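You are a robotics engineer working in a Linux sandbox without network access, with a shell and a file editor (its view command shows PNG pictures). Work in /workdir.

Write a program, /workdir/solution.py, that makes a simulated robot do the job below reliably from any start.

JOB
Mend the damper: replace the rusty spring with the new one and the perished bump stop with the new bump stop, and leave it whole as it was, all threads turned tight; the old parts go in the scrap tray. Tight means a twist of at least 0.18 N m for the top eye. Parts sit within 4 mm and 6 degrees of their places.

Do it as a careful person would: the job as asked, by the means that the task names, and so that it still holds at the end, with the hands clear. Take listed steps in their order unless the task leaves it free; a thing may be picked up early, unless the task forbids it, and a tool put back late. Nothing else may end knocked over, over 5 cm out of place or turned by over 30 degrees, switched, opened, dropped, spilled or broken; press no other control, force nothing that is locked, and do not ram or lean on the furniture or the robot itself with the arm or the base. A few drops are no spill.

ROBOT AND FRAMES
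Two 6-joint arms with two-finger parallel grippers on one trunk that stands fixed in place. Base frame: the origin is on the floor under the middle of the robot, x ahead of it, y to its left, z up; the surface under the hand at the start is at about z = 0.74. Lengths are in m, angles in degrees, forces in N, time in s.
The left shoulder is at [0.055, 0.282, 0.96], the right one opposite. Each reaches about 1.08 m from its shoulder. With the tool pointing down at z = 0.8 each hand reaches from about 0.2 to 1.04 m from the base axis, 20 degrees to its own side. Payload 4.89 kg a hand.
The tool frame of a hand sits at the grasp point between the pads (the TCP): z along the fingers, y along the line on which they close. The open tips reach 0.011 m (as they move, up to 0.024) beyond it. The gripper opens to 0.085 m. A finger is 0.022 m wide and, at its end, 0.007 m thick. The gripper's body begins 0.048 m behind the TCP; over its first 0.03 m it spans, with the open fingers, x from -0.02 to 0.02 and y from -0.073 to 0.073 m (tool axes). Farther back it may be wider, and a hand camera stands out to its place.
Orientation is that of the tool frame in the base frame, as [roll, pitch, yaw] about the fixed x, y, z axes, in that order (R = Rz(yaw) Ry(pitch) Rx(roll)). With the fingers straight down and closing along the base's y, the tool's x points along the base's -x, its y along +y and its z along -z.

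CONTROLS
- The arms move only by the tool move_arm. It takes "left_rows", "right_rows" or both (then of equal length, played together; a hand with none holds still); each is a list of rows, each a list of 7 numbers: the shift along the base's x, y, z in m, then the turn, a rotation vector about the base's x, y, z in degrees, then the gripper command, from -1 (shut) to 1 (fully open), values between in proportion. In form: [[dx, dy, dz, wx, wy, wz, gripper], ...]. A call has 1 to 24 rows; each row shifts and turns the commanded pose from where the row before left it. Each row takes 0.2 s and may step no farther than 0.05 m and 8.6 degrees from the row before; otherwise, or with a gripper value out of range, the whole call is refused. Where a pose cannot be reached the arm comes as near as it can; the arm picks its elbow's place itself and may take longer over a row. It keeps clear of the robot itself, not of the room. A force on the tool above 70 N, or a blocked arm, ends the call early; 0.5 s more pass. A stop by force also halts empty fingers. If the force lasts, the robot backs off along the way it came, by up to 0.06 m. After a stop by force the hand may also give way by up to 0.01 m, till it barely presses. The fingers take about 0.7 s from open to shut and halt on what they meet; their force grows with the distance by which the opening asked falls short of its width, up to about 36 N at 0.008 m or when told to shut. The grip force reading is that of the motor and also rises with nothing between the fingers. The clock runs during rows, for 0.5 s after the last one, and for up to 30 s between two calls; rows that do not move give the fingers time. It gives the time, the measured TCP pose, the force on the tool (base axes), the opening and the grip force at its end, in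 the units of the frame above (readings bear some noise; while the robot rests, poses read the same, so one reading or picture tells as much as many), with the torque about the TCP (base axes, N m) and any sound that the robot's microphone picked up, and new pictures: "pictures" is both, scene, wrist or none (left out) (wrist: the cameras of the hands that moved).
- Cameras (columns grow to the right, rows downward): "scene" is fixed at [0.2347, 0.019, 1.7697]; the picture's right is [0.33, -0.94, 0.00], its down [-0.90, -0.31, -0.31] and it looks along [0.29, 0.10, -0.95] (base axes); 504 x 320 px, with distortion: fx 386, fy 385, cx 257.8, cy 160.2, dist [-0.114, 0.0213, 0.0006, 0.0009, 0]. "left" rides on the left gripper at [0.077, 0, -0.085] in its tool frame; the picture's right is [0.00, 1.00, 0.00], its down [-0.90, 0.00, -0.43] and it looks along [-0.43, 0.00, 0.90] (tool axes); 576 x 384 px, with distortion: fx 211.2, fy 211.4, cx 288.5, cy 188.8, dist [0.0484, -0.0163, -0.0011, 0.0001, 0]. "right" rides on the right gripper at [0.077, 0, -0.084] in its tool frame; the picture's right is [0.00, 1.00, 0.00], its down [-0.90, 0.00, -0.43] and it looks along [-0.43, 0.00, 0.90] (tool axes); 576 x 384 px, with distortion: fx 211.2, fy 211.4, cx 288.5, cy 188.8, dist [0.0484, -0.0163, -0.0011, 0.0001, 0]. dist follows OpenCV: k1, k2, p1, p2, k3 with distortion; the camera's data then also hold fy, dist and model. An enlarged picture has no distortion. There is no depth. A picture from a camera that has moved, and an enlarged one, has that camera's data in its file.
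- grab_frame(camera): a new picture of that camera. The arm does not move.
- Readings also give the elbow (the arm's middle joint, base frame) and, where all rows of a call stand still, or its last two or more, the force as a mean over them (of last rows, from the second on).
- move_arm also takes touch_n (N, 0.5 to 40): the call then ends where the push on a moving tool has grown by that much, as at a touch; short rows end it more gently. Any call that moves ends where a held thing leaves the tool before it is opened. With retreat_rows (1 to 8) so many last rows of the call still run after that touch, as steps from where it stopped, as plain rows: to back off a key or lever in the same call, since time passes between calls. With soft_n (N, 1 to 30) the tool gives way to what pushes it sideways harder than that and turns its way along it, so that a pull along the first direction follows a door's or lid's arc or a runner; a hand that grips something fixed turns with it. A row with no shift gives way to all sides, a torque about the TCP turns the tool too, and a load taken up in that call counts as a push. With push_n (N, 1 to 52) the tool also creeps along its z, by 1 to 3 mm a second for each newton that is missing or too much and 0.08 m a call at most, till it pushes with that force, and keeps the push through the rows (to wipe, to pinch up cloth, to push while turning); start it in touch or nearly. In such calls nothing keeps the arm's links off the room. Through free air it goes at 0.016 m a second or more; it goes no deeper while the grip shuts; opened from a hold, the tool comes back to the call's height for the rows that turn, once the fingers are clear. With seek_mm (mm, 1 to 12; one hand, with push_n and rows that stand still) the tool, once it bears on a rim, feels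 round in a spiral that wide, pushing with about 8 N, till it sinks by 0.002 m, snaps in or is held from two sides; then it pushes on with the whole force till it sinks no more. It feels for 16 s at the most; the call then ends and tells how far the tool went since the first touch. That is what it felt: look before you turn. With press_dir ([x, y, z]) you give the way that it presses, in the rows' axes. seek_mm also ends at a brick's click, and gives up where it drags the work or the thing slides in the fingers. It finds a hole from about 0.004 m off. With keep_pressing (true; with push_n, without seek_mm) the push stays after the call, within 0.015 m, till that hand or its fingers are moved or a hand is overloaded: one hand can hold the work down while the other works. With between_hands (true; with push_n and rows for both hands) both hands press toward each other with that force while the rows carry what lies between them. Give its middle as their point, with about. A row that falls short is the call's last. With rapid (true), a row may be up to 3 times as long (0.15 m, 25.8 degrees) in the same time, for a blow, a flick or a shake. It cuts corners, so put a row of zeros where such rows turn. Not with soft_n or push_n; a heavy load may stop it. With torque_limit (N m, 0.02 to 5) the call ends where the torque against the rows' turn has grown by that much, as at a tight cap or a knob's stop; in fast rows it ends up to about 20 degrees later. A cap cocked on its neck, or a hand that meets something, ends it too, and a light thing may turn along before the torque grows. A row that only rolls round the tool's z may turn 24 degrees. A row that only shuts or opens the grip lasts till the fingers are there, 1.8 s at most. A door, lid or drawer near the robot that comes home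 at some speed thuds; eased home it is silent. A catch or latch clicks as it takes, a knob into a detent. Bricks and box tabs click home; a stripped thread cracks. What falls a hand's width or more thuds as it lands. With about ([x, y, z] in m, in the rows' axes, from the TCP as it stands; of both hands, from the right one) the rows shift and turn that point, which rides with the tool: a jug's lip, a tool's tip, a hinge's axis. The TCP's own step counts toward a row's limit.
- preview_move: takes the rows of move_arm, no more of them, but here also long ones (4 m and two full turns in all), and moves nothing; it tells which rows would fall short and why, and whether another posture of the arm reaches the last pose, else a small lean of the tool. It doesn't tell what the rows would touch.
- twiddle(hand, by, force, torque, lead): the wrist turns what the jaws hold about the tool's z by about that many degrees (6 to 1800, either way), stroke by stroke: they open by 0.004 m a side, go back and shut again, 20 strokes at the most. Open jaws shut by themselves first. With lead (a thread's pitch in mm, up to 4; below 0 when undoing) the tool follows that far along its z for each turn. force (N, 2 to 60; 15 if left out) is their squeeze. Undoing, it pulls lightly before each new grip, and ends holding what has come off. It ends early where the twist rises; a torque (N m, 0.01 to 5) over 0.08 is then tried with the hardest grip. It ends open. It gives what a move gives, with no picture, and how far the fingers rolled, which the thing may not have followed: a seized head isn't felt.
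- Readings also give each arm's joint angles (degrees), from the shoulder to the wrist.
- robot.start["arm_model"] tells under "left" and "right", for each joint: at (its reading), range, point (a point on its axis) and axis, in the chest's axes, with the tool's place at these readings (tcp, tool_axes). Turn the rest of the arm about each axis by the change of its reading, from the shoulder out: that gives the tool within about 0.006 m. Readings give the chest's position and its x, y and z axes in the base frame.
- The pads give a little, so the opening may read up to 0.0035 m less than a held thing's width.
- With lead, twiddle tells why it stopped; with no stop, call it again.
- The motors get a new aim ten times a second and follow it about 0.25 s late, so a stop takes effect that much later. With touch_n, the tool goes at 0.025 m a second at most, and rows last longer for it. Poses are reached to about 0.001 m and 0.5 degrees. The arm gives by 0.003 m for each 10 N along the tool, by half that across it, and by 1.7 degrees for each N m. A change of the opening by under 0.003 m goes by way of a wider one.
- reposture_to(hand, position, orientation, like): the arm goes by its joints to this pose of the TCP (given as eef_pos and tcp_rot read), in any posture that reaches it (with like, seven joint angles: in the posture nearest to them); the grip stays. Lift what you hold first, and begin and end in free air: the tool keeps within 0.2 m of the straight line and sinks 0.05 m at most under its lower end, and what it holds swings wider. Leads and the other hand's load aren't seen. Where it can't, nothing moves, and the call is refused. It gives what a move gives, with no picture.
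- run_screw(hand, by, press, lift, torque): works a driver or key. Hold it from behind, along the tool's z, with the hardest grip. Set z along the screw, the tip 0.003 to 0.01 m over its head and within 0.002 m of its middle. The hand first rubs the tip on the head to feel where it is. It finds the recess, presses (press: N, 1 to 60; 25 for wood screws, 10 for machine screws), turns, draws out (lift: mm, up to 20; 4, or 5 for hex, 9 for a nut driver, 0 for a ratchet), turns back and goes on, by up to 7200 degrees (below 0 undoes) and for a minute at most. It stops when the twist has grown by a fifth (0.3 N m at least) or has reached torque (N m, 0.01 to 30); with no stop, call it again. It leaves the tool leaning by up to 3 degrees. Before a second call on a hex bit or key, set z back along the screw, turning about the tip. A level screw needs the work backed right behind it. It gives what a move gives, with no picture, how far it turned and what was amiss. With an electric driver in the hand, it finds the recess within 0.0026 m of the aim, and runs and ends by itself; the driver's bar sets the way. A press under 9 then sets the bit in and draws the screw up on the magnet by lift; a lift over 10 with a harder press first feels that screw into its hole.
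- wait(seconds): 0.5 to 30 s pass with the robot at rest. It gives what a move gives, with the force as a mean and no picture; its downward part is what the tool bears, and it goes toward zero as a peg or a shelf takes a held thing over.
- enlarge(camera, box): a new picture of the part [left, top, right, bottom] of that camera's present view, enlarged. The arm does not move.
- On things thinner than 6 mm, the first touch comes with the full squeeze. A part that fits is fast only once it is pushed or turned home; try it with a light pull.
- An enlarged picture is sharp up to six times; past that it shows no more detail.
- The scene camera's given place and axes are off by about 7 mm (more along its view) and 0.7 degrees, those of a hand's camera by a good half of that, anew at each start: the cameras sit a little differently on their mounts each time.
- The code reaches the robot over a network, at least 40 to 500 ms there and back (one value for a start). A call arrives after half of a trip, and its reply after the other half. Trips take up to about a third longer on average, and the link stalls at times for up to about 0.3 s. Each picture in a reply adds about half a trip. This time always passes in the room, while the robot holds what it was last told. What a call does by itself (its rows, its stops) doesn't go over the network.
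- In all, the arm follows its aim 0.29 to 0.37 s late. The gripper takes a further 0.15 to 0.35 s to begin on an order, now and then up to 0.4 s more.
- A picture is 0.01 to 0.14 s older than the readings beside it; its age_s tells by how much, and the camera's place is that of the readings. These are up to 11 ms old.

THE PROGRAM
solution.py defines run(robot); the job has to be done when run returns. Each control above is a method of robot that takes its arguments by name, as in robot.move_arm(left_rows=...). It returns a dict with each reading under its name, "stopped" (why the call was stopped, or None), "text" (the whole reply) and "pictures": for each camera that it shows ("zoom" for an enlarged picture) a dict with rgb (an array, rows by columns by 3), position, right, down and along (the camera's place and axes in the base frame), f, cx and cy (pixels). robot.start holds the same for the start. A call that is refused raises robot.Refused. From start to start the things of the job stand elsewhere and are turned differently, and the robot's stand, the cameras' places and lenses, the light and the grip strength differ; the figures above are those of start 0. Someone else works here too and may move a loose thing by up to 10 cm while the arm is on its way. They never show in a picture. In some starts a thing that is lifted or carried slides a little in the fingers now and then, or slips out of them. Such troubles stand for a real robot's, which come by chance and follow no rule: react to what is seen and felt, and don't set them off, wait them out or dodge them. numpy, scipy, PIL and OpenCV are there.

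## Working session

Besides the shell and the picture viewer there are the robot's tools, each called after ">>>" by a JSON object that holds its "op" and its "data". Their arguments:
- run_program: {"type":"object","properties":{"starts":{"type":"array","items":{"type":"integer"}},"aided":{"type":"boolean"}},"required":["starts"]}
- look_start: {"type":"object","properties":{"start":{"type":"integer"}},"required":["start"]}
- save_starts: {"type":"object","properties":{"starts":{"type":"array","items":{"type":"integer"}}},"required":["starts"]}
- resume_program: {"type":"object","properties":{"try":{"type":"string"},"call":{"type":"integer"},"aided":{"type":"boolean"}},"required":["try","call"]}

Start 0 reads:
t: 0.0
left_eef_pos: [0.4908, 0.2705, 1.1667]
left_tcp_rot: [-180.0, 0.0, -180.0]
left_force: [0.2, -0.7, 1.0]
left_torque: [-0.02, -0.05, 0.01]
left_grip_width: 0.0853
left_grasp_force: 0.1
left_joint angles: [2.0, -7.4, 0.0, 93.4, 86.0, 90.0, 2.0]
left_elbow: [0.0055, 0.4131, 1.3814]
right_eef_pos: [0.4674, -0.0805, 1.1487]
right_tcp_rot: [-180.0, 0.0, 180.0]
right_force: [0.3, -0.3, -0.7]
right_torque: [0.0, -0.02, 0.0]
right_grip_width: 0.0852
right_grasp_force: 0.0
right_joint angles: [25.2, 2.8, 0.0, 86.2, 89.1, 90.0, 25.2]
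right_elbow: [0.0754, -0.4026, 1.3848]
chest position: [-0.0001, 0.0, 0.9602]
chest axes: [[1.0, 0.0, 0.0], [0.0, 1.0, 0.0], [0.0, 0.0, 1.0]]
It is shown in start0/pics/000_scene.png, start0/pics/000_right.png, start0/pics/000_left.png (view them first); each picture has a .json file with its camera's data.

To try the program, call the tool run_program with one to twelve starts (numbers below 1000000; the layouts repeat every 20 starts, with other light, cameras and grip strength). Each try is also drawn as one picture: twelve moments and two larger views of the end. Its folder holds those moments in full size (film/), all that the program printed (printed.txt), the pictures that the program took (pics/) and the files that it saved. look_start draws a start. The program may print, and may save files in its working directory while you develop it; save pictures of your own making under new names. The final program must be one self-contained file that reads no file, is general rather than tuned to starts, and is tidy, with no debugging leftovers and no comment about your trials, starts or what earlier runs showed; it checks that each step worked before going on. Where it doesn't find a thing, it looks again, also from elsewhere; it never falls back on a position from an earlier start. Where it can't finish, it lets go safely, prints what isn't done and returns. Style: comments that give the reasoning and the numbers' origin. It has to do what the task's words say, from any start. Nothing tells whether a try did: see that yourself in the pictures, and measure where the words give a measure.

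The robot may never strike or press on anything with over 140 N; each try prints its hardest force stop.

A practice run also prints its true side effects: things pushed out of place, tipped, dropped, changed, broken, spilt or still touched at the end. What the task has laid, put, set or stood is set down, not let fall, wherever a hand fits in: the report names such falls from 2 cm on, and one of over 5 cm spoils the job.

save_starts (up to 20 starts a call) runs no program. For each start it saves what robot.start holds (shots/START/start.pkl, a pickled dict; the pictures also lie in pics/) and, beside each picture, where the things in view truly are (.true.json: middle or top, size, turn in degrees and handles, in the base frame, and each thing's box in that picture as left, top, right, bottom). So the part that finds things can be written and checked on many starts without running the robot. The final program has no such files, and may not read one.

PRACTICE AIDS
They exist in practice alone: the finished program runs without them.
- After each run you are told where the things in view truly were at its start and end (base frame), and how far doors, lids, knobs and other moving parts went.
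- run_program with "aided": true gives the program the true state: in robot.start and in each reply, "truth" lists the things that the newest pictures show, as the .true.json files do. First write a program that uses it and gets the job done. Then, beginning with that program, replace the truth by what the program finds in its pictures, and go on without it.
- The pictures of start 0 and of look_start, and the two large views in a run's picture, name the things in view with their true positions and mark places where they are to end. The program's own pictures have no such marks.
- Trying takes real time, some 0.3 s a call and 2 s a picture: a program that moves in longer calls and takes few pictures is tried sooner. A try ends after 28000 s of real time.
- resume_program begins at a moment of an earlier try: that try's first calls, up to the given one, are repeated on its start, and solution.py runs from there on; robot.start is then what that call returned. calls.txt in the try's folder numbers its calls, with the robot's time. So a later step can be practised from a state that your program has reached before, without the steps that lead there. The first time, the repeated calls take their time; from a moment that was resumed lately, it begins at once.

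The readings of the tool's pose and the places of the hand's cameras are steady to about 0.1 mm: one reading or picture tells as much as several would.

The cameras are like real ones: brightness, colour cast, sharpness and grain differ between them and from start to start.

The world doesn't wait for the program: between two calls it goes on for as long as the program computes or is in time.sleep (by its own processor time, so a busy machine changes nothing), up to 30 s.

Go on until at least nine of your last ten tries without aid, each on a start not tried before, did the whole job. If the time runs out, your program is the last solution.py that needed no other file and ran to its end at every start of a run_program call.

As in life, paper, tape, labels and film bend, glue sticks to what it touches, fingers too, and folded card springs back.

```bash
cd /workdir; ls -laR . | head -50; cat start0/pics/*.json; nproc; free -g; python3 -V
```

```text
.:
total 16
drwxr-xr-x  4 agent agent 4096 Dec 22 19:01 .
drwxr-xr-x 22 root  root  4096 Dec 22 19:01 ..
drwxr-xr-x  2 agent agent 4096 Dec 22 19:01 pics
drwxr-xr-x  3 agent agent 4096 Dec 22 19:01 start0

./pics:
total 8
drwxr-xr-x 2 agent agent 4096 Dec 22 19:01 .
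drwxr-xr-x 4 agent agent 4096 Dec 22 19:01 ..

./start0:
total 12
drwxr-xr-x 3 agent agent 4096 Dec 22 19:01 .
drwxr-xr-x 4 agent agent 4096 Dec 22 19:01 ..
drwxr-xr-x 2 agent agent 4096 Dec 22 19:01 pics

./start0/pics:
total 824
drwxr-xr-x 2 agent agent   4096 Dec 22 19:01 .
drwxr-xr-x 3 agent agent   4096 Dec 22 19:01 ..
-rw-r--r-- 1 agent agent    275 Jan  1  1970 000_left.json
-rw-r--r-- 1 agent agent 288772 Jan  1  1970 000_left.png
-rw-r--r-- 1 agent agent    275 Jan  1  1970 000_right.json
-rw-r--r-- 1 agent agent 294265 Jan  1  1970 000_right.png
-rw-r--r-- 1 agent agent    273 Jan  1  1970 000_scene.json
-rw-r--r-- 1 agent agent 233702 Jan  1  1970 000_scene.png
{"position": [0.4133, 0.2711, 1.2519], "right": [0.0007, 1.0, 0.0001], "down": [0.9029, -0.0007, 0.4298], "along": [0.4298, -0.0002, -0.9029], "f": 211.2, "cx": 288.5, "cy": 188.8, "fy": 211.4, "dist": [0.0484, -0.0163, -0.0011, 0.0001, 0], "model": "radial", "age_s": 0.041}{"position": [0.3914, -0.0802, 1.2343], "right": [0.0005, 1.0, 0.0004], "down": [0.9026, -0.0006, 0.4306], "along": [0.4306, 0.0002, -0.9026], "f": 211.2, "cx": 288.5, "cy": 188.8, "fy": 211.4, "dist": [0.0484, -0.0163, -0.0011, 0.0001, 0], "model": "radial", "age_s": 0.039}{"position": [0.2347, 0.019, 1.7697], "right": [0.3294, -0.9442, 0.0], "down": [-0.898, -0.3133, -0.3088], "along": [0.2915, 0.1017, -0.9511], "f": 386.0, "cx": 257.8, "cy": 160.2, "fy": 385.0, "dist": [-0.114, 0.0213, 0.0006, 0.0009, 0], "model": "radial", "age_s": 0.059}2
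               total        used        free      shared  buff/cache   available
Mem:               3           0           3           0           0           3
Swap:              0           0           0
Python 3.13.15
```

View /workdir/start0/pics/000_scene.png

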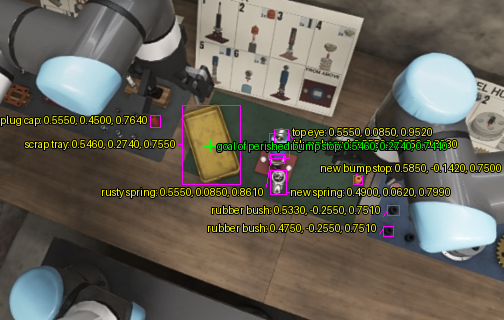

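View /workdir/start0/pics/000_right.png

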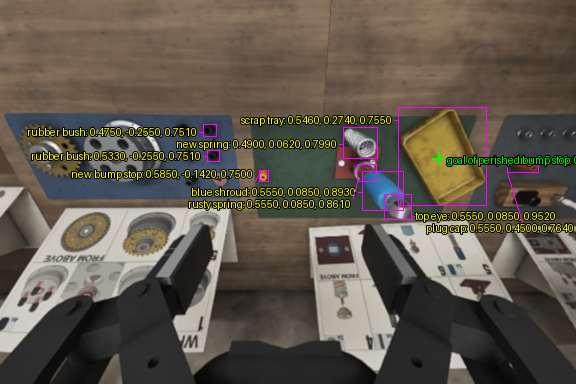

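View /workdir/start0/pics/000_left.png

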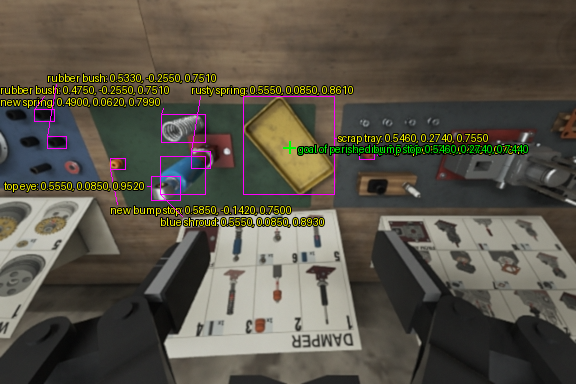

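>>> {"op": "save_starts", "data": {"starts": [0,1,2,3,4,5,6,7,8,9,10,11,12,13,14,15,16,17,18,19]}}

```text
shots/0: start.pkl, pics/000_scene.true.json, pics/000_right.true.json, pics/000_left.true.json
shots/1: start.pkl, pics/000_scene.true.json, pics/000_right.true.json, pics/000_left.true.json
shots/2: start.pkl, pics/000_scene.true.json, pics/000_right.true.json, pics/000_left.true.json
shots/3: start.pkl, pics/000_scene.true.json, pics/000_right.true.json, pics/000_left.true.json
shots/4: start.pkl, pics/000_scene.true.json, pics/000_right.true.json, pics/000_left.true.json
shots/5: start.pkl, pics/000_scene.true.json, pics/000_right.true.json, pics/000_left.true.json
shots/6: start.pkl, pics/000_scene.true.json, pics/000_right.true.json, pics/000_left.true.json
shots/7: start.pkl, pics/000_scene.true.json, pics/000_right.true.json, pics/000_left.true.json
shots/8: start.pkl, pics/000_scene.true.json, pics/000_right.true.json, pics/000_left.true.json
shots/9: start.pkl, pics/000_scene.true.json, pics/000_right.true.json, pics/000_left.true.json
shots/10: start.pkl, pics/000_scene.true.json, pics/000_right.true.json, pics/000_left.true.json
shots/11: start.pkl, pics/000_scene.true.json, pics/000_right.true.json, pics/000_left.true.json
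shots/12: start.pkl, pics/000_scene.true.json, pics/000_right.true.json, pics/000_left.true.json
shots/13: start.pkl, pics/000_scene.true.json, pics/000_right.true.json, pics/000_left.true.json
shots/14: start.pkl, pics/000_scene.true.json, pics/000_right.true.json, pics/000_left.true.json
shots/15: start.pkl, pics/000_scene.true.json, pics/000_right.true.json, pics/000_left.true.json
shots/16: start.pkl, pics/000_scene.true.json, pics/000_right.true.json, pics/000_left.true.json
shots/17: start.pkl, pics/000_scene.true.json, pics/000_right.true.json, pics/000_left.true.json
shots/18: start.pkl, pics/000_scene.true.json, pics/000_right.true.json, pics/000_left.true.json
shots/19: start.pkl, pics/000_scene.true.json, pics/000_right.true.json, pics/000_left.true.json
```

```bash
cd /workdir; ls -R shots | head -30; cat shots/0/pics/*scene*.true.json
```

```text
shots:
0
1
10
11
12
13
14
15
16
17
18
19
2
3
4
5
6
7
8
9

shots/0:
pics
start.pkl

shots/0/pics:
000_left.json
000_left.png
000_left.true.json
{"time_s": 0.0, "things": [{"name": "new bump stop", "centre": [0.585, -0.142, 0.75], "size": [0.022, 0.022, 0.02], "yaw": -4.0, "tilt": 0, "foot_top_z": [0.74, 0.76], "box": [353, 175, 362, 184]}, {"name": "new spring", "centre": [0.49, 0.062, 0.799], "size": [0.036, 0.034, 0.118], "yaw": 68.0, "tilt": 0, "foot_top_z": [0.74, 0.858], "box": [270, 170, 286, 194]}, {"name": "blue shroud", "centre": [0.555, 0.085, 0.893], "size": [0.044, 0.044, 0.078], "yaw": -90.0, "tilt": 0, "foot_top_z": [0.854, 0.931], "box": [269, 133, 289, 158]}, {"name": "top eye", "centre": [0.555, 0.085, 0.952], "size": [0.027, 0.023, 0.042], "yaw": -90.0, "tilt": 0, "foot_top_z": [0.931, 0.973], "box": [274, 129, 288, 143]}, {"name": "rusty spring", "centre": [0.555, 0.085, 0.861], "size": [0.036, 0.034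, 0.118], "yaw": -90.0, "tilt": 0, "foot_top_z": [0.802, 0.92], "box": [270, 154, 284, 163]}, {"name": "scrap", "top": [0.546, 0.274, 0.744], "size": [0.104, 0.204], "yaw": -52.0}, {"name": "scrap tray", "centre": [0.546, 0.274, 0.755], "size": [0.11, 0.21, 0.03], "yaw": -52.0, "tilt": 0, "foot_top_z": [0.74, 0.77], "box": [182, 105, 240, 184]}, {"name": "rubber bush", "centre": [0.475, -0.255, 0.751], "size": [0.022, 0.022, 0.022], "yaw": -90.0, "tilt": 0, "foot_top_z": [0.74, 0.762], "box": [383, 226, 393, 236]}, {"name": "rubber bush", "centre": [0.533, -0.255, 0.751], "size": [0.022, 0.022, 0.022], "yaw": -90.0, "tilt": 0, "foot_top_z": [0.74, 0.762], "box": [387, 205, 399, 215]}, {"name": "plug cap", "centre": [0.555, 0.45, 0.764], "size": [0.02, 0.02, 0.049], "yaw": -90.0, "tilt": 0, "foot_top_z": [0.74, 0.789], "box": [150, 115, 160, 127]}]}
```

```bash
cd /workdir; python3 - <<'E'
import json,pickle,glob
for s in range(20):
    d={}
    for f in glob.glob(f'shots/{s}/pics/*.true.json'):
        for t in json.load(open(f))['things']:
            d.setdefault(t['name'],t)
    print('---',s)
    for k,t in d.items():
        if k in('rubber bush','plug cap'):continue
        print('  ',k,t.get('centre',t.get('top')),t['size'],t['yaw'],t.get('foot_top_z'),{a:b for a,b in t.items() if a not in('name','centre','top','size','yaw','foot_top_z','box','tilt')})
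st=pickle.load(open('shots/0/start.pkl','rb'))
for k,v in st.items():
    if k=='pictures':
        for c,p in v.items(): print(c,{a:(b if a!='rgb' else b.shape) for a,b in p.items()})
    else: print(k,repr(v))
E
```

```text
--- 0
   new bump stop [0.585, -0.142, 0.75] [0.022, 0.022, 0.02] -4.0 [0.74, 0.76] {}
   new spring [0.49, 0.062, 0.799] [0.036, 0.034, 0.118] 68.0 [0.74, 0.858] {}
   blue shroud [0.555, 0.085, 0.893] [0.044, 0.044, 0.078] -90.0 [0.854, 0.931] {}
   top eye [0.555, 0.085, 0.952] [0.027, 0.023, 0.042] -90.0 [0.931, 0.973] {}
   rusty spring [0.555, 0.085, 0.861] [0.036, 0.034, 0.118] -90.0 [0.802, 0.92] {}
   scrap [0.546, 0.274, 0.744] [0.104, 0.204] -52.0 None {}
   scrap tray [0.546, 0.274, 0.755] [0.11, 0.21, 0.03] -52.0 [0.74, 0.77] {}
--- 1
   new bump stop [0.45, -0.007, 0.75] [0.022, 0.022, 0.02] -125.0 [0.74, 0.76] {}
   new spring [0.658, -0.013, 0.799] [0.036, 0.034, 0.118] -31.0 [0.74, 0.858] {}
   blue shroud [0.555, -0.065, 0.893] [0.044, 0.044, 0.078] -90.0 [0.854, 0.931] {}
   top eye [0.555, -0.065, 0.952] [0.027, 0.023, 0.042] -90.0 [0.931, 0.973] {}
   rusty spring [0.555, -0.065, 0.861] [0.036, 0.034, 0.118] -90.0 [0.802, 0.92] {}
   scrap [0.524, 0.112, 0.744] [0.104, 0.204] -87.0 None {}
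   head nut [0.49, 0.29, 0.749] [0.015, 0.013, 0.018] -90.0 [0.74, 0.758] {}
   scrap tray [0.524, 0.112, 0.755] [0.11, 0.21, 0.03] -87.0 [0.74, 0.77] {}
   reed valve [0.635, 0.335, 0.771] [0.046, 0.036, 0.05] -90.0 [0.746, 0.796] {}
--- 2
   new bump stop [0.473, -0.261, 0.75] [0.022, 0.022, 0.02] -21.0 [0.74, 0.76] {}
   new spring [0.495, -0.149, 0.799] [0.036, 0.034, 0.118] 111.0 [0.74, 0.858] {}
   blue shroud [0.605, -0.065, 0.893] [0.044, 0.044, 0.078] -90.0 [0.854, 0.931] {}
   top eye [0.605, -0.065, 0.952] [0.027, 0.023, 0.042] -90.0 [0.931, 0.973] {}
   rusty spring [0.605, -0.065, 0.861] [0.036, 0.034, 0.118] -90.0 [0.802, 0.92] {}
   scrap [0.547, 0.072, 0.744] [0.104, 0.204] -75.0 None {}
--- 3
   new bump stop [0.72, -0.17, 0.75] [0.022, 0.022, 0.02] 72.0 [0.74, 0.76] {}
   new spring [0.657, -0.217, 0.799] [0.036, 0.034, 0.118] 131.0 [0.74, 0.858] {}
   blue shroud [0.605, -0.115, 0.893] [0.044, 0.044, 0.078] -90.0 [0.854, 0.931] {}
   top eye [0.605, -0.115, 0.952] [0.027, 0.023, 0.042] -90.0 [0.931, 0.973] {}
   rusty spring [0.605, -0.115, 0.861] [0.036, 0.034, 0.118] -90.0 [0.802, 0.92] {}
   scrap [0.593, 0.078, 0.744] [0.104, 0.204] -66.0 None {}
--- 4
   new bump stop [0.48, -0.027, 0.75] [0.022, 0.022, 0.02] -72.0 [0.74, 0.76] {}
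   new spring [0.585, -0.181, 0.799] [0.036, 0.034, 0.118] 180.0 [0.74, 0.858] {}
   blue shroud [0.555, 0.035, 0.893] [0.044, 0.044, 0.078] -90.0 [0.854, 0.931] {}
   top eye [0.555, 0.035, 0.952] [0.027, 0.023, 0.042] -90.0 [0.931, 0.973] {}
   rusty spring [0.555, 0.035, 0.861] [0.036, 0.034, 0.118] -90.0 [0.802, 0.92] {}
   scrap [0.526, 0.168, 0.744] [0.104, 0.204] -61.0 None {}
--- 5
   new bump stop [0.748, 0.038, 0.75] [0.022, 0.022, 0.02] 26.0 [0.74, 0.76] {}
   new spring [0.64, -0.194, 0.799] [0.036, 0.034, 0.118] -42.0 [0.74, 0.858] {}
   blue shroud [0.655, -0.015, 0.893] [0.044, 0.044, 0.078] -90.0 [0.854, 0.931] {}
   top eye [0.655, -0.015, 0.952] [0.027, 0.023, 0.042] -90.0 [0.931, 0.973] {}
   rusty spring [0.655, -0.015, 0.861] [0.036, 0.034, 0.118] -90.0 [0.802, 0.92] {}
   scrap [0.592, 0.156, 0.744] [0.104, 0.204] -100.0 None {}
--- 6
   new bump stop [0.701, 0.041, 0.75] [0.022, 0.022, 0.02] 10.0 [0.74, 0.76] {}
   new spring [0.687, -0.239, 0.799] [0.036, 0.034, 0.118] -157.0 [0.74, 0.858] {}
   blue shroud [0.605, -0.015, 0.893] [0.044, 0.044, 0.078] -90.0 [0.854, 0.931] {}
   top eye [0.605, -0.015, 0.952] [0.027, 0.023, 0.042] -90.0 [0.931, 0.973] {}
   rusty spring [0.605, -0.015, 0.861] [0.036, 0.034, 0.118] -90.0 [0.802, 0.92] {}
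   scrap [0.533, 0.132, 0.744] [0.104, 0.204] -68.0 None {}
--- 7
   new bump stop [0.768, -0.043, 0.75] [0.022, 0.022, 0.02] 10.0 [0.74, 0.76] {}
   new spring [0.589, -0.116, 0.799] [0.036, 0.034, 0.118] -20.0 [0.74, 0.858] {}
   blue shroud [0.655, -0.015, 0.893] [0.044, 0.044, 0.078] -90.0 [0.854, 0.931] {}
   top eye [0.655, -0.015, 0.952] [0.027, 0.023, 0.042] -90.0 [0.931, 0.973] {}
   rusty spring [0.655, -0.015, 0.861] [0.036, 0.034, 0.118] -90.0 [0.802, 0.92] {}
   scrap [0.61, 0.143, 0.744] [0.104, 0.204] -86.0 None {}
--- 8
   new bump stop [0.612, -0.147, 0.75] [0.022, 0.022, 0.02] -156.0 [0.74, 0.76] {}
   new spring [0.712, -0.162, 0.799] [0.036, 0.034, 0.118] -157.0 [0.74, 0.858] {}
   blue shroud [0.605, -0.015, 0.893] [0.044, 0.044, 0.078] -90.0 [0.854, 0.931] {}
   top eye [0.605, -0.015, 0.952] [0.027, 0.023, 0.042] -90.0 [0.931, 0.973] {}
   rusty spring [0.605, -0.015, 0.861] [0.036, 0.034, 0.118] -90.0 [0.802, 0.92] {}
   scrap [0.525, 0.174, 0.744] [0.104, 0.204] -85.0 None {}
--- 9
   new bump stop [0.46, 0.003, 0.75] [0.022, 0.022, 0.02] 163.0 [0.74, 0.76] {}
   new spring [0.403, -0.022, 0.799] [0.036, 0.034, 0.118] 20.0 [0.74, 0.858] {}
   blue shroud [0.555, 0.035, 0.893] [0.044, 0.044, 0.078] -90.0 [0.854, 0.931] {}
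   top eye [0.555, 0.035, 0.952] [0.027, 0.023, 0.042] -90.0 [0.931, 0.973] {}
   rusty spring [0.555, 0.035, 0.861] [0.036, 0.034, 0.118] -90.0 [0.802, 0.92] {}
   scrap [0.532, 0.179, 0.744] [0.104, 0.204] -107.0 None {}
   scrap tray [0.532, 0.179, 0.755] [0.11, 0.21, 0.03] -107.0 [0.74, 0.77] {}
   head nut [0.49, 0.39, 0.749] [0.015, 0.013, 0.018] -90.0 [0.74, 0.758] {}
--- 10
   new bump stop [0.541, -0.071, 0.75] [0.022, 0.022, 0.02] -85.0 [0.74, 0.76] {}
   new spring [0.646, -0.207, 0.799] [0.036, 0.034, 0.118] -30.0 [0.74, 0.858] {}
   blue shroud [0.655, -0.115, 0.893] [0.044, 0.044, 0.078] -90.0 [0.854, 0.931] {}
   top eye [0.655, -0.115, 0.952] [0.027, 0.023, 0.042] -90.0 [0.931, 0.973] {}
   rusty spring [0.655, -0.115, 0.861] [0.036, 0.034, 0.118] -90.0 [0.802, 0.92] {}
   scrap [0.66, 0.082, 0.744] [0.104, 0.204] -83.0 None {}
--- 11
   new bump stop [0.466, -0.17, 0.75] [0.022, 0.022, 0.02] -140.0 [0.74, 0.76] {}
   new spring [0.524, -0.181, 0.799] [0.036, 0.034, 0.118] 179.0 [0.74, 0.858] {}
   blue shroud [0.605, -0.115, 0.893] [0.044, 0.044, 0.078] -90.0 [0.854, 0.931] {}
   top eye [0.605, -0.115, 0.952] [0.027, 0.023, 0.042] -90.0 [0.931, 0.973] {}
   rusty spring [0.605, -0.115, 0.861] [0.036, 0.034, 0.118] -90.0 [0.802, 0.92] {}
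   scrap [0.52, 0.057, 0.744] [0.104, 0.204] -84.0 None {}
--- 12
   new bump stop [0.743, -0.043, 0.75] [0.022, 0.022, 0.02] -98.0 [0.74, 0.76] {}
   new spring [0.471, -0.123, 0.799] [0.036, 0.034, 0.118] -50.0 [0.74, 0.858] {}
   blue shroud [0.605, -0.065, 0.893] [0.044, 0.044, 0.078] -90.0 [0.854, 0.931] {}
   top eye [0.605, -0.065, 0.952] [0.027, 0.023, 0.042] -90.0 [0.931, 0.973] {}
   rusty spring [0.605, -0.065, 0.861] [0.036, 0.034, 0.118] -90.0 [0.802, 0.92] {}
   scrap [0.673, 0.088, 0.744] [0.104, 0.204] -115.0 None {}
--- 13
   new bump stop [0.656, -0.171, 0.75] [0.022, 0.022, 0.02] -24.0 [0.74, 0.76] {}
   new spring [0.592, 0.069, 0.799] [0.036, 0.034, 0.118] -126.0 [0.74, 0.858] {}
   blue shroud [0.655, 0.035, 0.893] [0.044, 0.044, 0.078] -90.0 [0.854, 0.931] {}
   top eye [0.655, 0.035, 0.952] [0.027, 0.023, 0.042] -90.0 [0.931, 0.973] {}
   rusty spring [0.655, 0.035, 0.861] [0.036, 0.034, 0.118] -90.0 [0.802, 0.92] {}
   scrap [0.691, 0.2, 0.744] [0.104, 0.204] -67.0 None {}
--- 14
   new bump stop [0.669, -0.076, 0.75] [0.022, 0.022, 0.02] 108.0 [0.74, 0.76] {}
   new spring [0.613, 0.007, 0.799] [0.036, 0.034, 0.118] -96.0 [0.74, 0.858] {}
   blue shroud [0.555, 0.035, 0.893] [0.044, 0.044, 0.078] -90.0 [0.854, 0.931] {}
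   top eye [0.555, 0.035, 0.952] [0.027, 0.023, 0.042] -90.0 [0.931, 0.973] {}
   rusty spring [0.555, 0.035, 0.861] [0.036, 0.034, 0.118] -90.0 [0.802, 0.92] {}
   scrap [0.555, 0.21, 0.744] [0.104, 0.204] -71.0 None {}
   wheel bearing [0.595, -0.3, 0.745] [0.032, 0.032, 0.01] -90.0 [0.74, 0.75] {}
   spacer tube [0.595, -0.365, 0.757] [0.018, 0.018, 0.034] -90.0 [0.74, 0.774] {}
--- 15
   new bump stop [0.487, -0.165, 0.75] [0.022, 0.022, 0.02] 89.0 [0.74, 0.76] {}
   new spring [0.505, -0.073, 0.799] [0.036, 0.034, 0.118] -135.0 [0.74, 0.858] {}
   blue shroud [0.555, 0.035, 0.893] [0.044, 0.044, 0.078] -90.0 [0.854, 0.931] {}
   top eye [0.555, 0.035, 0.952] [0.027, 0.023, 0.042] -90.0 [0.931, 0.973] {}
   rusty spring [0.555, 0.035, 0.861] [0.036, 0.034, 0.118] -90.0 [0.802, 0.92] {}
   scrap [0.537, 0.244, 0.744] [0.104, 0.204] -112.0 None {}
   scrap tray [0.537, 0.244, 0.755] [0.11, 0.21, 0.03] -112.0 [0.74, 0.77] {}
   head nut [0.49, 0.39, 0.749] [0.015, 0.013, 0.018] -90.0 [0.74, 0.758] {}
--- 16
   new bump stop [0.571, -0.181, 0.75] [0.022, 0.022, 0.02] -117.0 [0.74, 0.76] {}
   new spring [0.652, -0.042, 0.799] [0.036, 0.034, 0.118] 147.0 [0.74, 0.858] {}
   blue shroud [0.555, 0.035, 0.893] [0.044, 0.044, 0.078] -90.0 [0.854, 0.931] {}
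   top eye [0.555, 0.035, 0.952] [0.027, 0.023, 0.042] -90.0 [0.931, 0.973] {}
   rusty spring [0.555, 0.035, 0.861] [0.036, 0.034, 0.118] -90.0 [0.802, 0.92] {}
   scrap [0.441, 0.191, 0.744] [0.104, 0.204] -84.0 None {}
--- 17
   new bump stop [0.47, -0.048, 0.75] [0.022, 0.022, 0.02] 40.0 [0.74, 0.76] {}
   new spring [0.562, -0.17, 0.799] [0.036, 0.034, 0.118] -179.0 [0.74, 0.858] {}
   blue shroud [0.555, -0.065, 0.893] [0.044, 0.044, 0.078] -90.0 [0.854, 0.931] {}
   top eye [0.555, -0.065, 0.952] [0.027, 0.023, 0.042] -90.0 [0.931, 0.973] {}
   rusty spring [0.555, -0.065, 0.861] [0.036, 0.034, 0.118] -90.0 [0.802, 0.92] {}
   scrap [0.506, 0.113, 0.744] [0.104, 0.204] -108.0 None {}
--- 18
   new bump stop [0.564, -0.141, 0.75] [0.022, 0.022, 0.02] -89.0 [0.74, 0.76] {}
   new spring [0.666, -0.159, 0.799] [0.036, 0.034, 0.118] -153.0 [0.74, 0.858] {}
   blue shroud [0.605, -0.015, 0.893] [0.044, 0.044, 0.078] -90.0 [0.854, 0.931] {}
   top eye [0.605, -0.015, 0.952] [0.027, 0.023, 0.042] -90.0 [0.931, 0.973] {}
   rusty spring [0.605, -0.015, 0.861] [0.036, 0.034, 0.118] -90.0 [0.802, 0.92] {}
   scrap [0.586, 0.187, 0.744] [0.104, 0.204] -110.0 None {}
--- 19
   new bump stop [0.446, -0.145, 0.75] [0.022, 0.022, 0.02] -47.0 [0.74, 0.76] {}
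   new spring [0.605, -0.132, 0.799] [0.036, 0.034, 0.118] -26.0 [0.74, 0.858] {}
   blue shroud [0.605, -0.015, 0.893] [0.044, 0.044, 0.078] -90.0 [0.854, 0.931] {}
   top eye [0.605, -0.015, 0.952] [0.027, 0.023, 0.042] -90.0 [0.931, 0.973] {}
   rusty spring [0.605, -0.015, 0.861] [0.036, 0.034, 0.118] -90.0 [0.802, 0.92] {}
   scrap [0.637, 0.14, 0.744] [0.104, 0.204] -80.0 None {}
stopped None
text 't: 0.0\nleft_eef_pos: [0.4908, 0.2705, 1.1667]\nleft_tcp_rot: [-180.0, 0.0, -180.0]\nleft_force: [0.2, -0.7, 1.0]\nleft_torque: [-0.02, -0.05, 0.01]\nleft_grip_width: 0.0853\nleft_grasp_force: 0.1\nleft_joint angles: [2.0, -7.4, 0.0, 93.4, 86.0, 90.0, 2.0]\nleft_elbow: [0.0055, 0.4131, 1.3814]\nright_eef_pos: [0.4674, -0.0805, 1.1487]\nright_tcp_rot: [-180.0, 0.0, 180.0]\nright_force: [0.3, -0.3, -0.7]\nright_torque: [0.0, -0.02, 0.0]\nright_grip_width: 0.0852\nright_grasp_force: 0.0\nright_joint angles: [25.2, 2.8, 0.0, 86.2, 89.1, 90.0, 25.2]\nright_elbow: [0.0754, -0.4026, 1.3848]\nchest position: [-0.0001, 0.0, 0.9602]\nchest axes: [[1.0, 0.0, 0.0], [0.0, 1.0, 0.0], [0.0, 0.0, 1.0]]'
t 0.0
left_eef_pos [0.4908, 0.2705, 1.1667]
left_tcp_rot [-180.0, 0.0, -180.0]
left_force [0.2, -0.7, 1.0]
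left_torque [-0.02, -0.05, 0.01]
left_grip_width 0.0853
left_grasp_force 0.1
left_joint angles [2.0, -7.4, 0.0, 93.4, 86.0, 90.0, 2.0]
left_elbow [0.0055, 0.4131, 1.3814]
right_eef_pos [0.4674, -0.0805, 1.1487]
right_tcp_rot [-180.0, 0.0, 180.0]
right_force [0.3, -0.3, -0.7]
right_torque [0.0, -0.02, 0.0]
right_grip_width 0.0852
right_grasp_force 0.0
right_joint angles [25.2, 2.8, 0.0, 86.2, 89.1, 90.0, 25.2]
right_elbow [0.0754, -0.4026, 1.3848]
chest position [-0.0001, 0.0, 0.9602]
chest axes [[1.0, 0.0, 0.0], [0.0, 1.0, 0.0], [0.0, 0.0, 1.0]]
scene {'position': array([0.2347, 0.019 , 1.7697]), 'right': array([ 0.3294, -0.9442,  0.    ]), 'down': array([-0.898 , -0.3133, -0.3088]), 'along': array([ 0.2915,  0.1017, -0.9511]), 'f': 386.0, 'cx': 257.8, 'cy': 160.2, 'fy': 385.0, 'dist': array([-0.114 ,  0.0213,  0.0006,  0.0009,  0.    ]), 'model': 'radial', 'age_s': 0.059, 'rgb': (320, 504, 3)}
right {'position': array([ 0.3914, -0.0802,  1.2343]), 'right': array([5.e-04, 1.e+00, 4.e-04]), 'down': array([ 9.026e-01, -6.000e-04,  4.306e-01]), 'along': array([ 4.306e-01,  2.000e-04, -9.026e-01]), 'f': 211.2, 'cx': 288.5, 'cy': 188.8, 'fy': 211.4, 'dist': array([ 0.0484, -0.0163, -0.0011,  0.0001,  0.    ]), 'model': 'radial', 'age_s': 0.039, 'rgb': (384, 576, 3)}
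left {'position': array([0.4133, 0.2711, 1.2519]), 'right': array([7.e-04, 1.e+00, 1.e-04]), 'down': array([ 9.029e-01, -7.000e-04,  4.298e-01]), 'along': array([ 4.298e-01, -2.000e-04, -9.029e-01]), 'f': 211.2, 'cx': 288.5, 'cy': 188.8, 'fy': 211.4, 'dist': array([ 0.0484, -0.0163, -0.0011,  0.0001,  0.    ]), 'model': 'radial', 'age_s': 0.041, 'rgb': (384, 576, 3)}
arm_model {'left': {'at': [2.05, -7.44, 0.0, 93.43, 85.99, 90.0, 2.05], 'range': [[-170.0, 170.0], [-95.0, 112.0], [0.0, 0.0], [2.0, 164.0], [-66.0, 273.0], [-170.0, 170.0], [-175.0, 175.0]], 'point': [[0.06, 0.42, 0.0], [0.0551, 0.2821, 0.0], [0.0551, 0.2821, 0.0], [0.0048, 0.415, 0.4214], [0.3956, 0.401, 0.4488], [0.391, 0.2741, 0.4488], [0.491, 0.2705, 0.3488]], 'axis': [[0.0, 0.0, -1.0], [0.0357, 0.9994, 0.0], [0.0, 0.0, 0.0], [0.0357, 0.9994, 0.0], [-0.0357, -0.9994, 0.0], [0.9994, -0.0357, 0.0], [0.0, 0.0001, 1.0]], 'slides': [False, False, False, False, False, False, False], 'tcp': [0.491, 0.2705, 0.2068], 'tool_axes': [[-1.0, 0.0, 0.0], [0.0, 1.0, -0.0001], [0.0, -0.0001, -1.0]]}, 'right': {'at': [25.17, 2.85, 0.0, 86.23, 89.12, 90.0, 25.16], 'range': [[-170.0, 170.0], [-95.0, 112.0], [0.0, 0.0], [2.0, 164.0], [-66.0, 273.0], [-170.0, 170.0], [-175.0, 175.0]], 'point': [[0.06, -0.42, 0.0], [0.0013, -0.2951, 0.0], [0.0013, -0.2951, 0.0], [0.0761, -0.4047, 0.4245], [0.4309, -0.238, 0.4308], [0.3769, -0.1231, 0.4308], [0.4674, -0.0805, 0.3309]], 'axis': [[0.0, 0.0, 1.0], [-0.4252, 0.9051, 0.0], [0.0, 0.0, 0.0], [-0.4252, 0.9051, 0.0], [0.4252, -0.9051, 0.0], [-0.9051, -0.4252, -0.0007], [0.0006, 0.0002, -1.0]], 'slides': [False, False, False, False, False, False, False], 'tcp': [0.4675, -0.0805, 0.1888], 'tool_axes': [[-1.0, 0.0, -0.0006], [0.0, 1.0, 0.0002], [0.0006, 0.0002, -1.0]]}}
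```

```bash
cd /workdir; python3 - <<'E'
from PIL import Image
for k in range(2):
    W=Image.new('RGB',(504*3,320*4))
    for i in range(10):
        s=k*10+i
        W.paste(Image.open(f'shots/{s}/pics/000_scene.png'),((i%3)*504,(i//3)*320))
    W.save(f'pics/scenes{k}.png')
E
```

```text
(no output)
```

View /workdir/pics/scenes0.png

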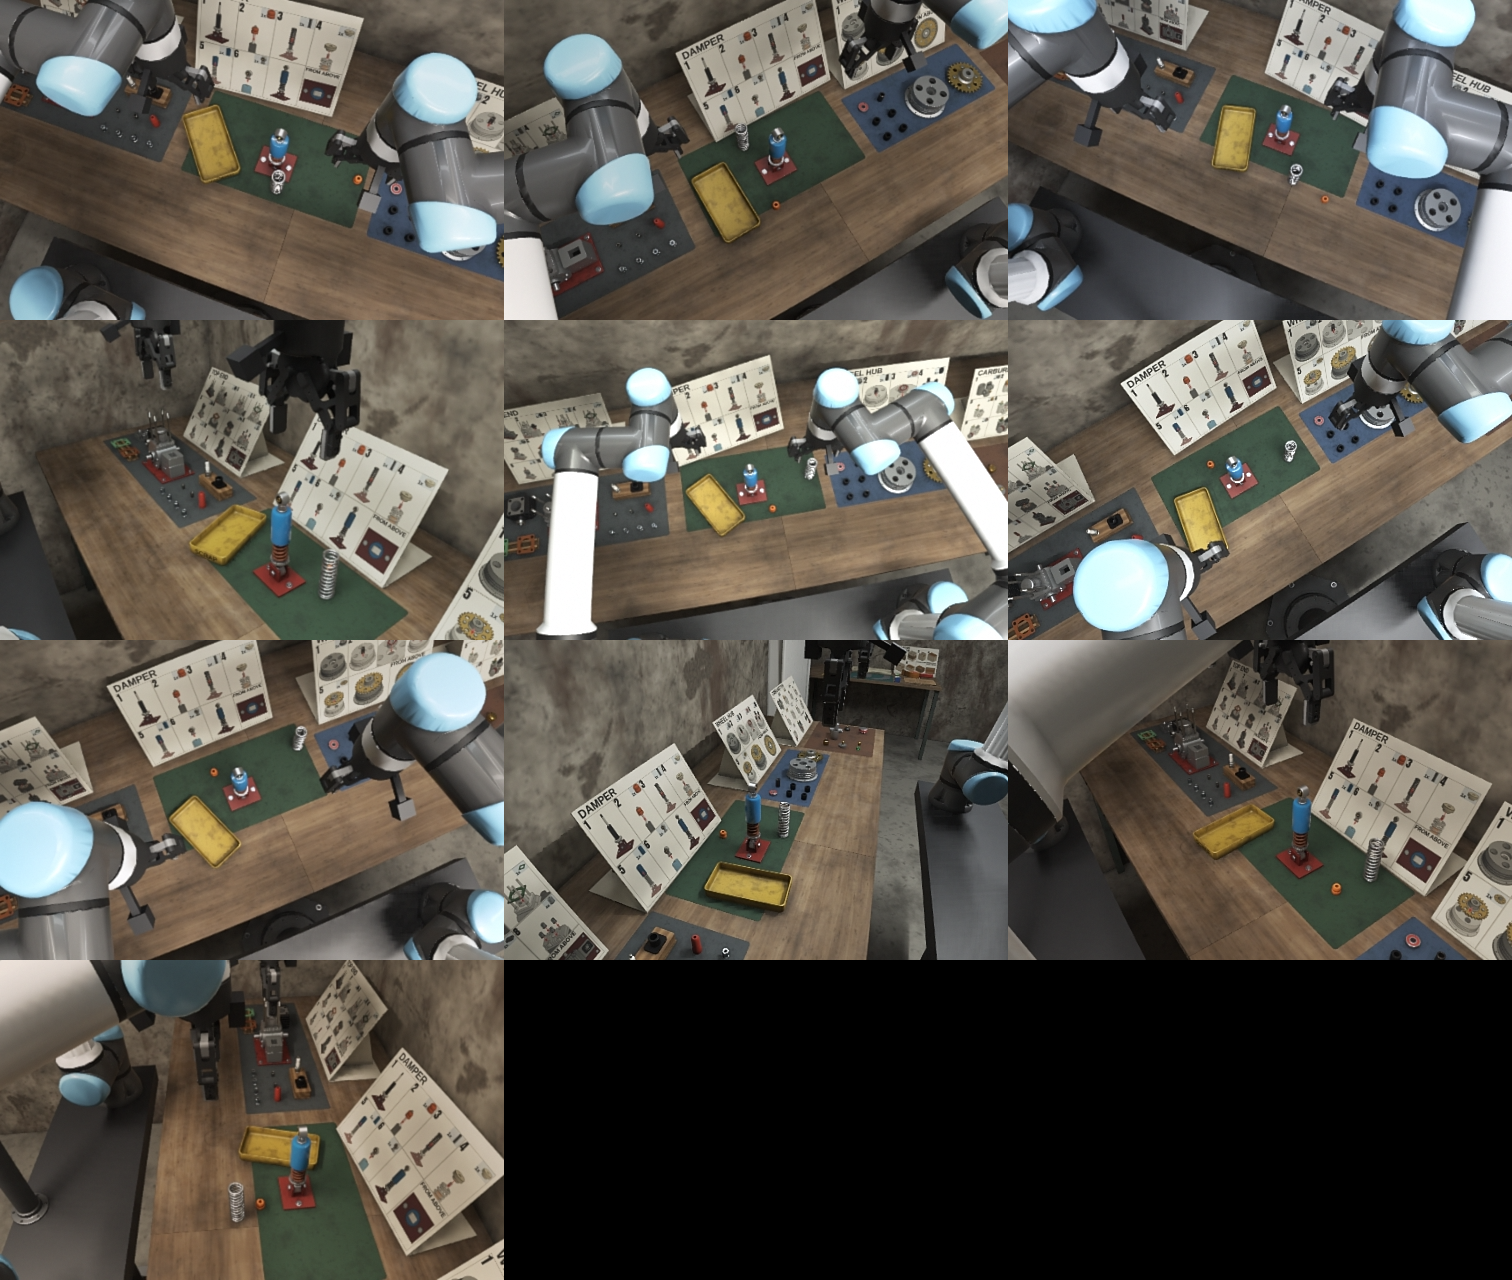

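View /workdir/pics/scenes1.png

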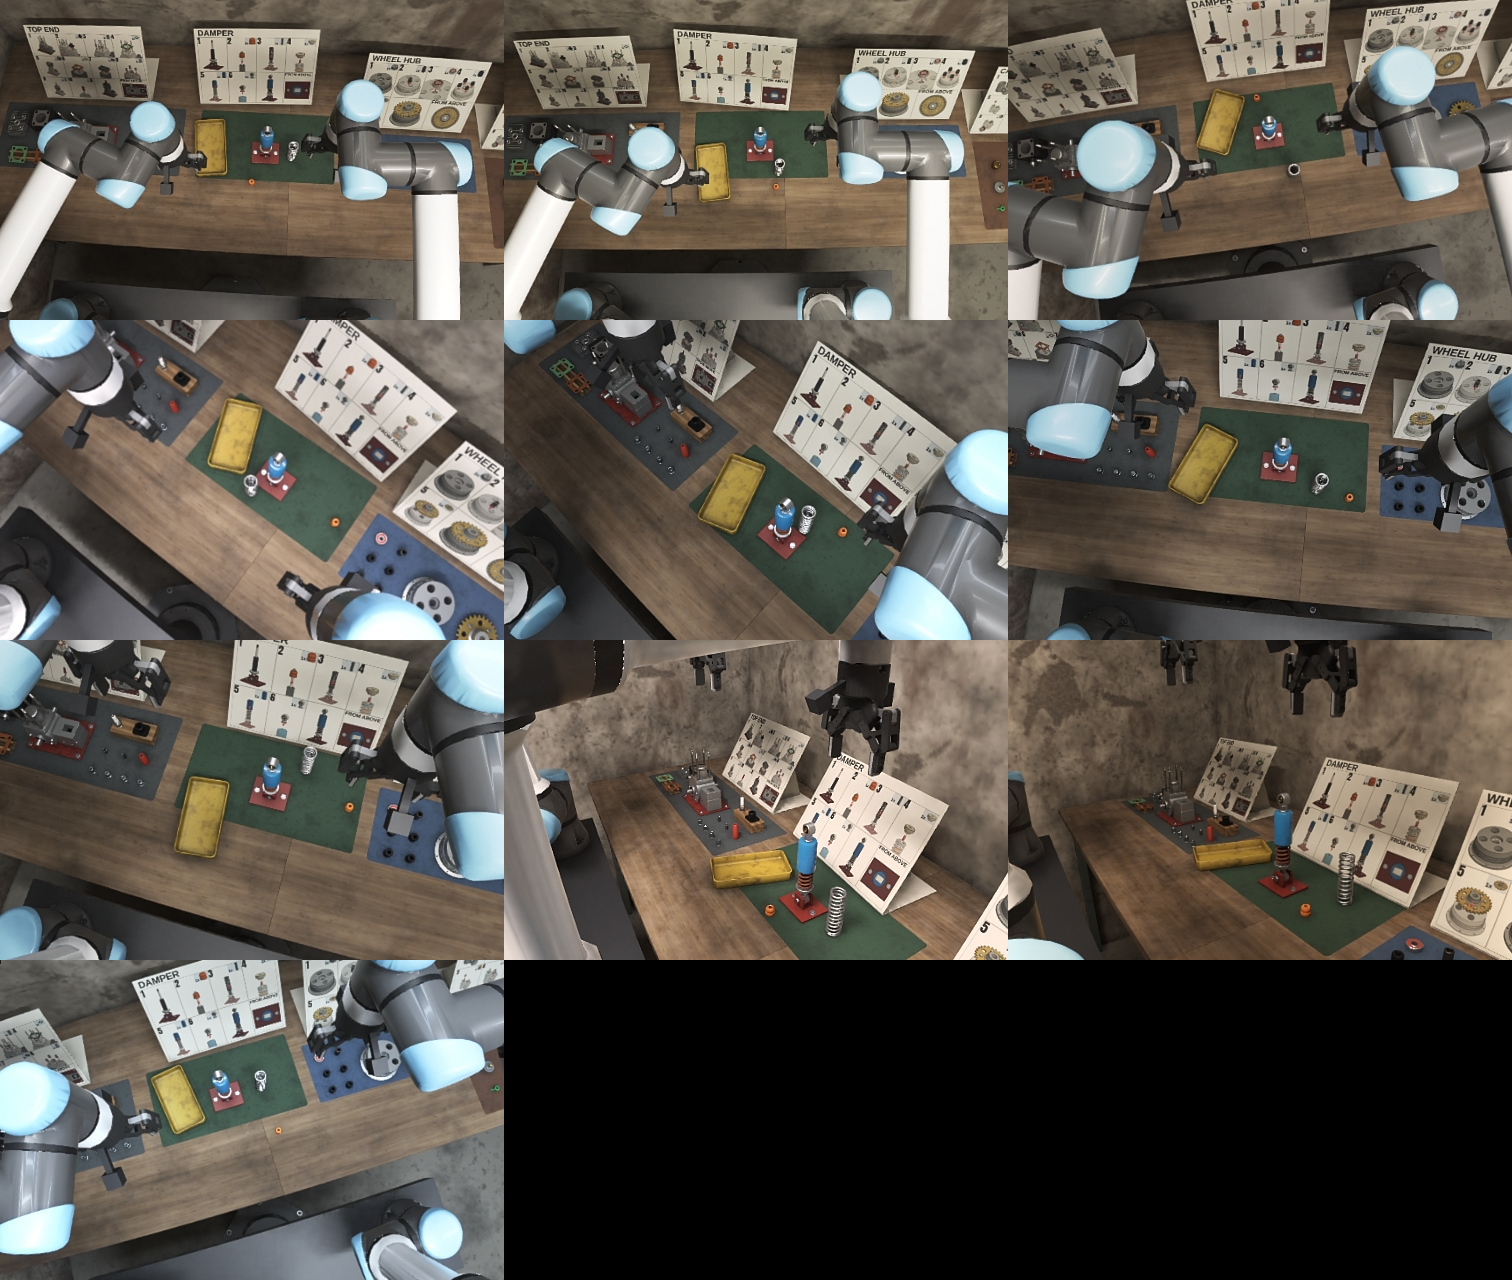

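```bash
mkdir -p /workdir/dev; cd /workdir; cat > dev/base.py <<'E'
import numpy as np, cv2, pickle
from scipy.spatial.transform import Rotation as Rot
def rotm(rpy): return Rot.from_euler('xyz',rpy,degrees=True).as_matrix()
def down(yaw=0,tilt=0):
    # tilt>0: fingers lean toward the heading (camera then is below/behind)
    return (Rot.from_euler('z',yaw,degrees=True)*Rot.from_euler('y',-tilt,degrees=True)).as_matrix()@np.diag([-1.,1,-1])
class Arm:
    def __init__(s,robot,hand):
        s.r=robot;s.h=hand;s.last=robot.start;s.g=1.0
        s.sync()
    def sync(s):
        s.p=np.array(s.last[s.h+'_eef_pos']);s.R=rotm(s.last[s.h+'_tcp_rot'])
    def rd(s,k): return s.last[s.h+'_'+k]
    def rows(s,rows,**kw):
        s.last=s.r.move_arm(**{s.h+'_rows':[[float(v) for v in r] for r in rows]},**kw)
        if s.last['stopped']: print('STOPPED',s.last['stopped'])
        return s.last
    def go(s,p=None,R=None,g=None,step=0.04,extra=0,**kw):
        s.sync()
        if g is not None: s.g=g
        p=s.p if p is None else np.array(p,float);R=s.R if R is None else R
        d=p-s.p;w=Rot.from_matrix(R@s.R.T).as_rotvec(degrees=True)
        n=int(max(1,np.ceil(np.linalg.norm(d)/step),np.ceil(np.linalg.norm(w)/8)))
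        rows=[[*(d/n),*(w/n),s.g]]*n+[[0]*6+[s.g]]*extra
        while rows:
            s.rows(rows[:24],**kw);rows=rows[24:]
            if s.last['stopped']:break
        return s.last
    def show(s,tag=''):
        print(tag,'t',s.last['t'],'p',s.rd('eef_pos'),'r',s.rd('tcp_rot'),'F',s.rd('force'),'T',s.rd('torque'),'w',s.rd('grip_width'),'gf',s.rd('grasp_force'),'j',s.rd('joint angles'))
def truth(rep):
    return rep.get('truth')
E
cat > dev/e1.py <<'E'
def run(robot):
    print([m for m in dir(robot) if not m.startswith('_')])
    print(robot.start.get('truth'))
    a=Arm(robot,'right')
    D=np.array([0.605,-0.065])
    a.go([0.62,-0.065,1.12],down(0,10));a.show()
    r=robot.grab_frame(camera='right')
    print(r.keys())
    for b in ([150,130,300,230],[270,130,420,230],[150,210,300,310],[270,210,420,310]):
        r=robot.enlarge(camera='right',box=b)
    print({k:(v if k!='rgb' else v.shape) for k,v in r['pictures']['zoom'].items()})
    print(r['text'])
    a.go([0.52,-0.04,1.05],down(0,20));a.show()
    a.go([0.50,-0.04,0.98],down(0,35),pictures='wrist');a.show()
    print(a.last['text'])
    print(a.last.get('truth'))
    r=robot.enlarge(camera='right',box=[200,60,380,180])
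    r=robot.enlarge(camera='right',box=[200,160,380,280])
E
cat dev/base.py dev/e1.py > solution.py
```

```text
(no output)
```

>>> {"op": "run_program", "data": {"starts": [2], "aided": true}}

```text
start 2: the program ran to its end; ended at 5 s after 10 calls; force stops 0; side effects: none; picture: runs/002_start2/film.png
truly, at the start (base frame, m): new bump stop middle [0.473, -0.261, 0.75], turned -21.0 degrees; new spring middle [0.495, -0.149, 0.799], turned 111.0 degrees; blue shroud middle [0.605, -0.065, 0.893], turned -90.0 degrees; top eye middle [0.605, -0.065, 0.952], turned -90.0 degrees; rusty spring middle [0.605, -0.065, 0.861], turned -90.0 degrees; scrap top [0.547, 0.072, 0.744], turned -75.0 degrees
truly, at the end (base frame, m): new bump stop middle [0.473, -0.261, 0.75], turned -21.0 degrees; new spring middle [0.495, -0.149, 0.799], turned 111.0 degrees; blue shroud middle [0.605, -0.065, 0.893], turned -90.0 degrees; top eye middle [0.605, -0.065, 0.952], turned -90.0 degrees; rusty spring middle [0.605, -0.065, 0.861], turned -90.0 degrees; scrap top [0.547, 0.072, 0.744], turned -75.0 degrees; scrap tray middle [0.547, 0.072, 0.755], turned -75.0 degrees; head nut middle [0.54, 0.29, 0.749], turned -90.0 degrees; damper leaflet middle [0.875, -0.144, 0.873], turned -98.0 degrees; plug cap middle [0.605, 0.3, 0.764], turned -90.0 degrees; rubber bush middle [0.525, -0.405, 0.751], turned -90.0 degrees; rubber bush middle [0.583, -0.405, 0.751], turned -90.0 degrees; head nut middle [0.54, 0.34, 0.749], turned -90.0 degrees
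2503]
left_tcp_rot: [180.0, 0.0, 180.0]
left_force: [-0.2, -0.7, 0.4]
left_torque: [0.0, 0.02, 0.03]
left_grip_width: 0.0853
left_grasp_force: 0.1
left_joint angles: [25.4, -9.7, 0.0, 82.9, 73.2, 90.0, 25.4]
left_elbow: [-0.01, 0.4454, 1.3794]
right_eef_pos: [0.5005, -0.0403, 0.9786]
right_tcp_rot: [-179.8, 35.2, -179.7]
right_force: [0.9, 0.3, 0.3]
right_torque: [0.01, 0.0, 0.0]
right_grip_width: 0.0853
right_grasp_force: 0.0
right_joint angles: [35.5, 10.6, 0.0, 119.3, 159.7, 109.6, 30.0]
right_elbow: [0.1191, -0.3696, 1.3763]
right joints allow a turn about the tool's z of: [140.0, -200.0]
chest position: [0.0001, -0.0001, 0.96]
chest axes: [[1.0, 0.0, -0.0001], [0.0, 1.0, 0.0], [0.0001, 0.0, 1.0]]
[{'name': 'new bump stop', 'centre': [0.473, -0.261, 0.75], 'size': [0.022, 0.022, 0.02], 'yaw': -21.0, 'tilt': 0, 'foot_top_z': [0.74, 0.76]}, {'name': 'new spring', 'centre': [0.495, -0.149, 0.799], 'size': [0.036, 0.034, 0.118], 'yaw': 111.0, 'tilt': 0, 'foot_top_z': [0.74, 0.858]}, {'name': 'blue shroud', 'centre': [0.605, -0.065, 0.893], 'size': [0.044, 0.044, 0.078], 'yaw': -90.0, 'tilt': 0, 'foot_top_z': [0.854, 0.931]}, {'name': 'top eye', 'centre': [0.605, -0.065, 0.952], 'size': [0.027, 0.023, 0.042], 'yaw': -90.0, 'tilt': 0, 'foot_top_z': [0.931, 0.973]}, {'name': 'rusty spring', 'centre': [0.605, -0.065, 0.861], 'size': [0.036, 0.034, 0.118], 'yaw': -90.0, 'tilt': 0, 'foot_top_z': [0.802, 0.92]}, {'name': 'scrap', 'top': [0.547, 0.072, 0.744], 'size': [0.104, 0.204], 'yaw': -75.0}, {'name': 'scrap tray', 'centre': [0.547, 0.072, 0.755], 'size': [0.11, 0.21, 0.03], 'yaw': -75.0, 'tilt': 0, 'foot_top_z': [0.74, 0.77]}, {'name': 'head nut', 'centre': [0.54, 0.29, 0.749], 'size': [0.015, 0.013, 0.018], 'yaw': -90.0, 'tilt': 0, 'foot_top_z': [0.74, 0.758]}, {'name':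 'damper leaflet', 'centre': [0.875, -0.144, 0.873], 'size': [0.42, 0.193, 0.265], 'yaw': -98.0, 'tilt': 0, 'foot_top_z': [0.74, 1.005]}, {'name': 'plug cap', 'centre': [0.605, 0.3, 0.764], 'size': [0.02, 0.02, 0.049], 'yaw': -90.0, 'tilt': 0, 'foot_top_z': [0.74, 0.789]}, {'name': 'rubber bush', 'centre': [0.525, -0.405, 0.751], 'size': [0.022, 0.022, 0.022], 'yaw': -90.0, 'tilt': 0, 'foot_top_z': [0.74, 0.762]}, {'name': 'rubber bush', 'centre': [0.583, -0.405, 0.751], 'size': [0.022, 0.022, 0.022], 'yaw': -90.0, 'tilt': 0, 'foot_top_z': [0.74, 0.762]}, {'name': 'head nut', 'centre': [0.54, 0.34, 0.749], 'size': [0.015, 0.013, 0.018], 'yaw': -90.0, 'tilt': 0, 'foot_top_z': [0.74, 0.758]}]
```

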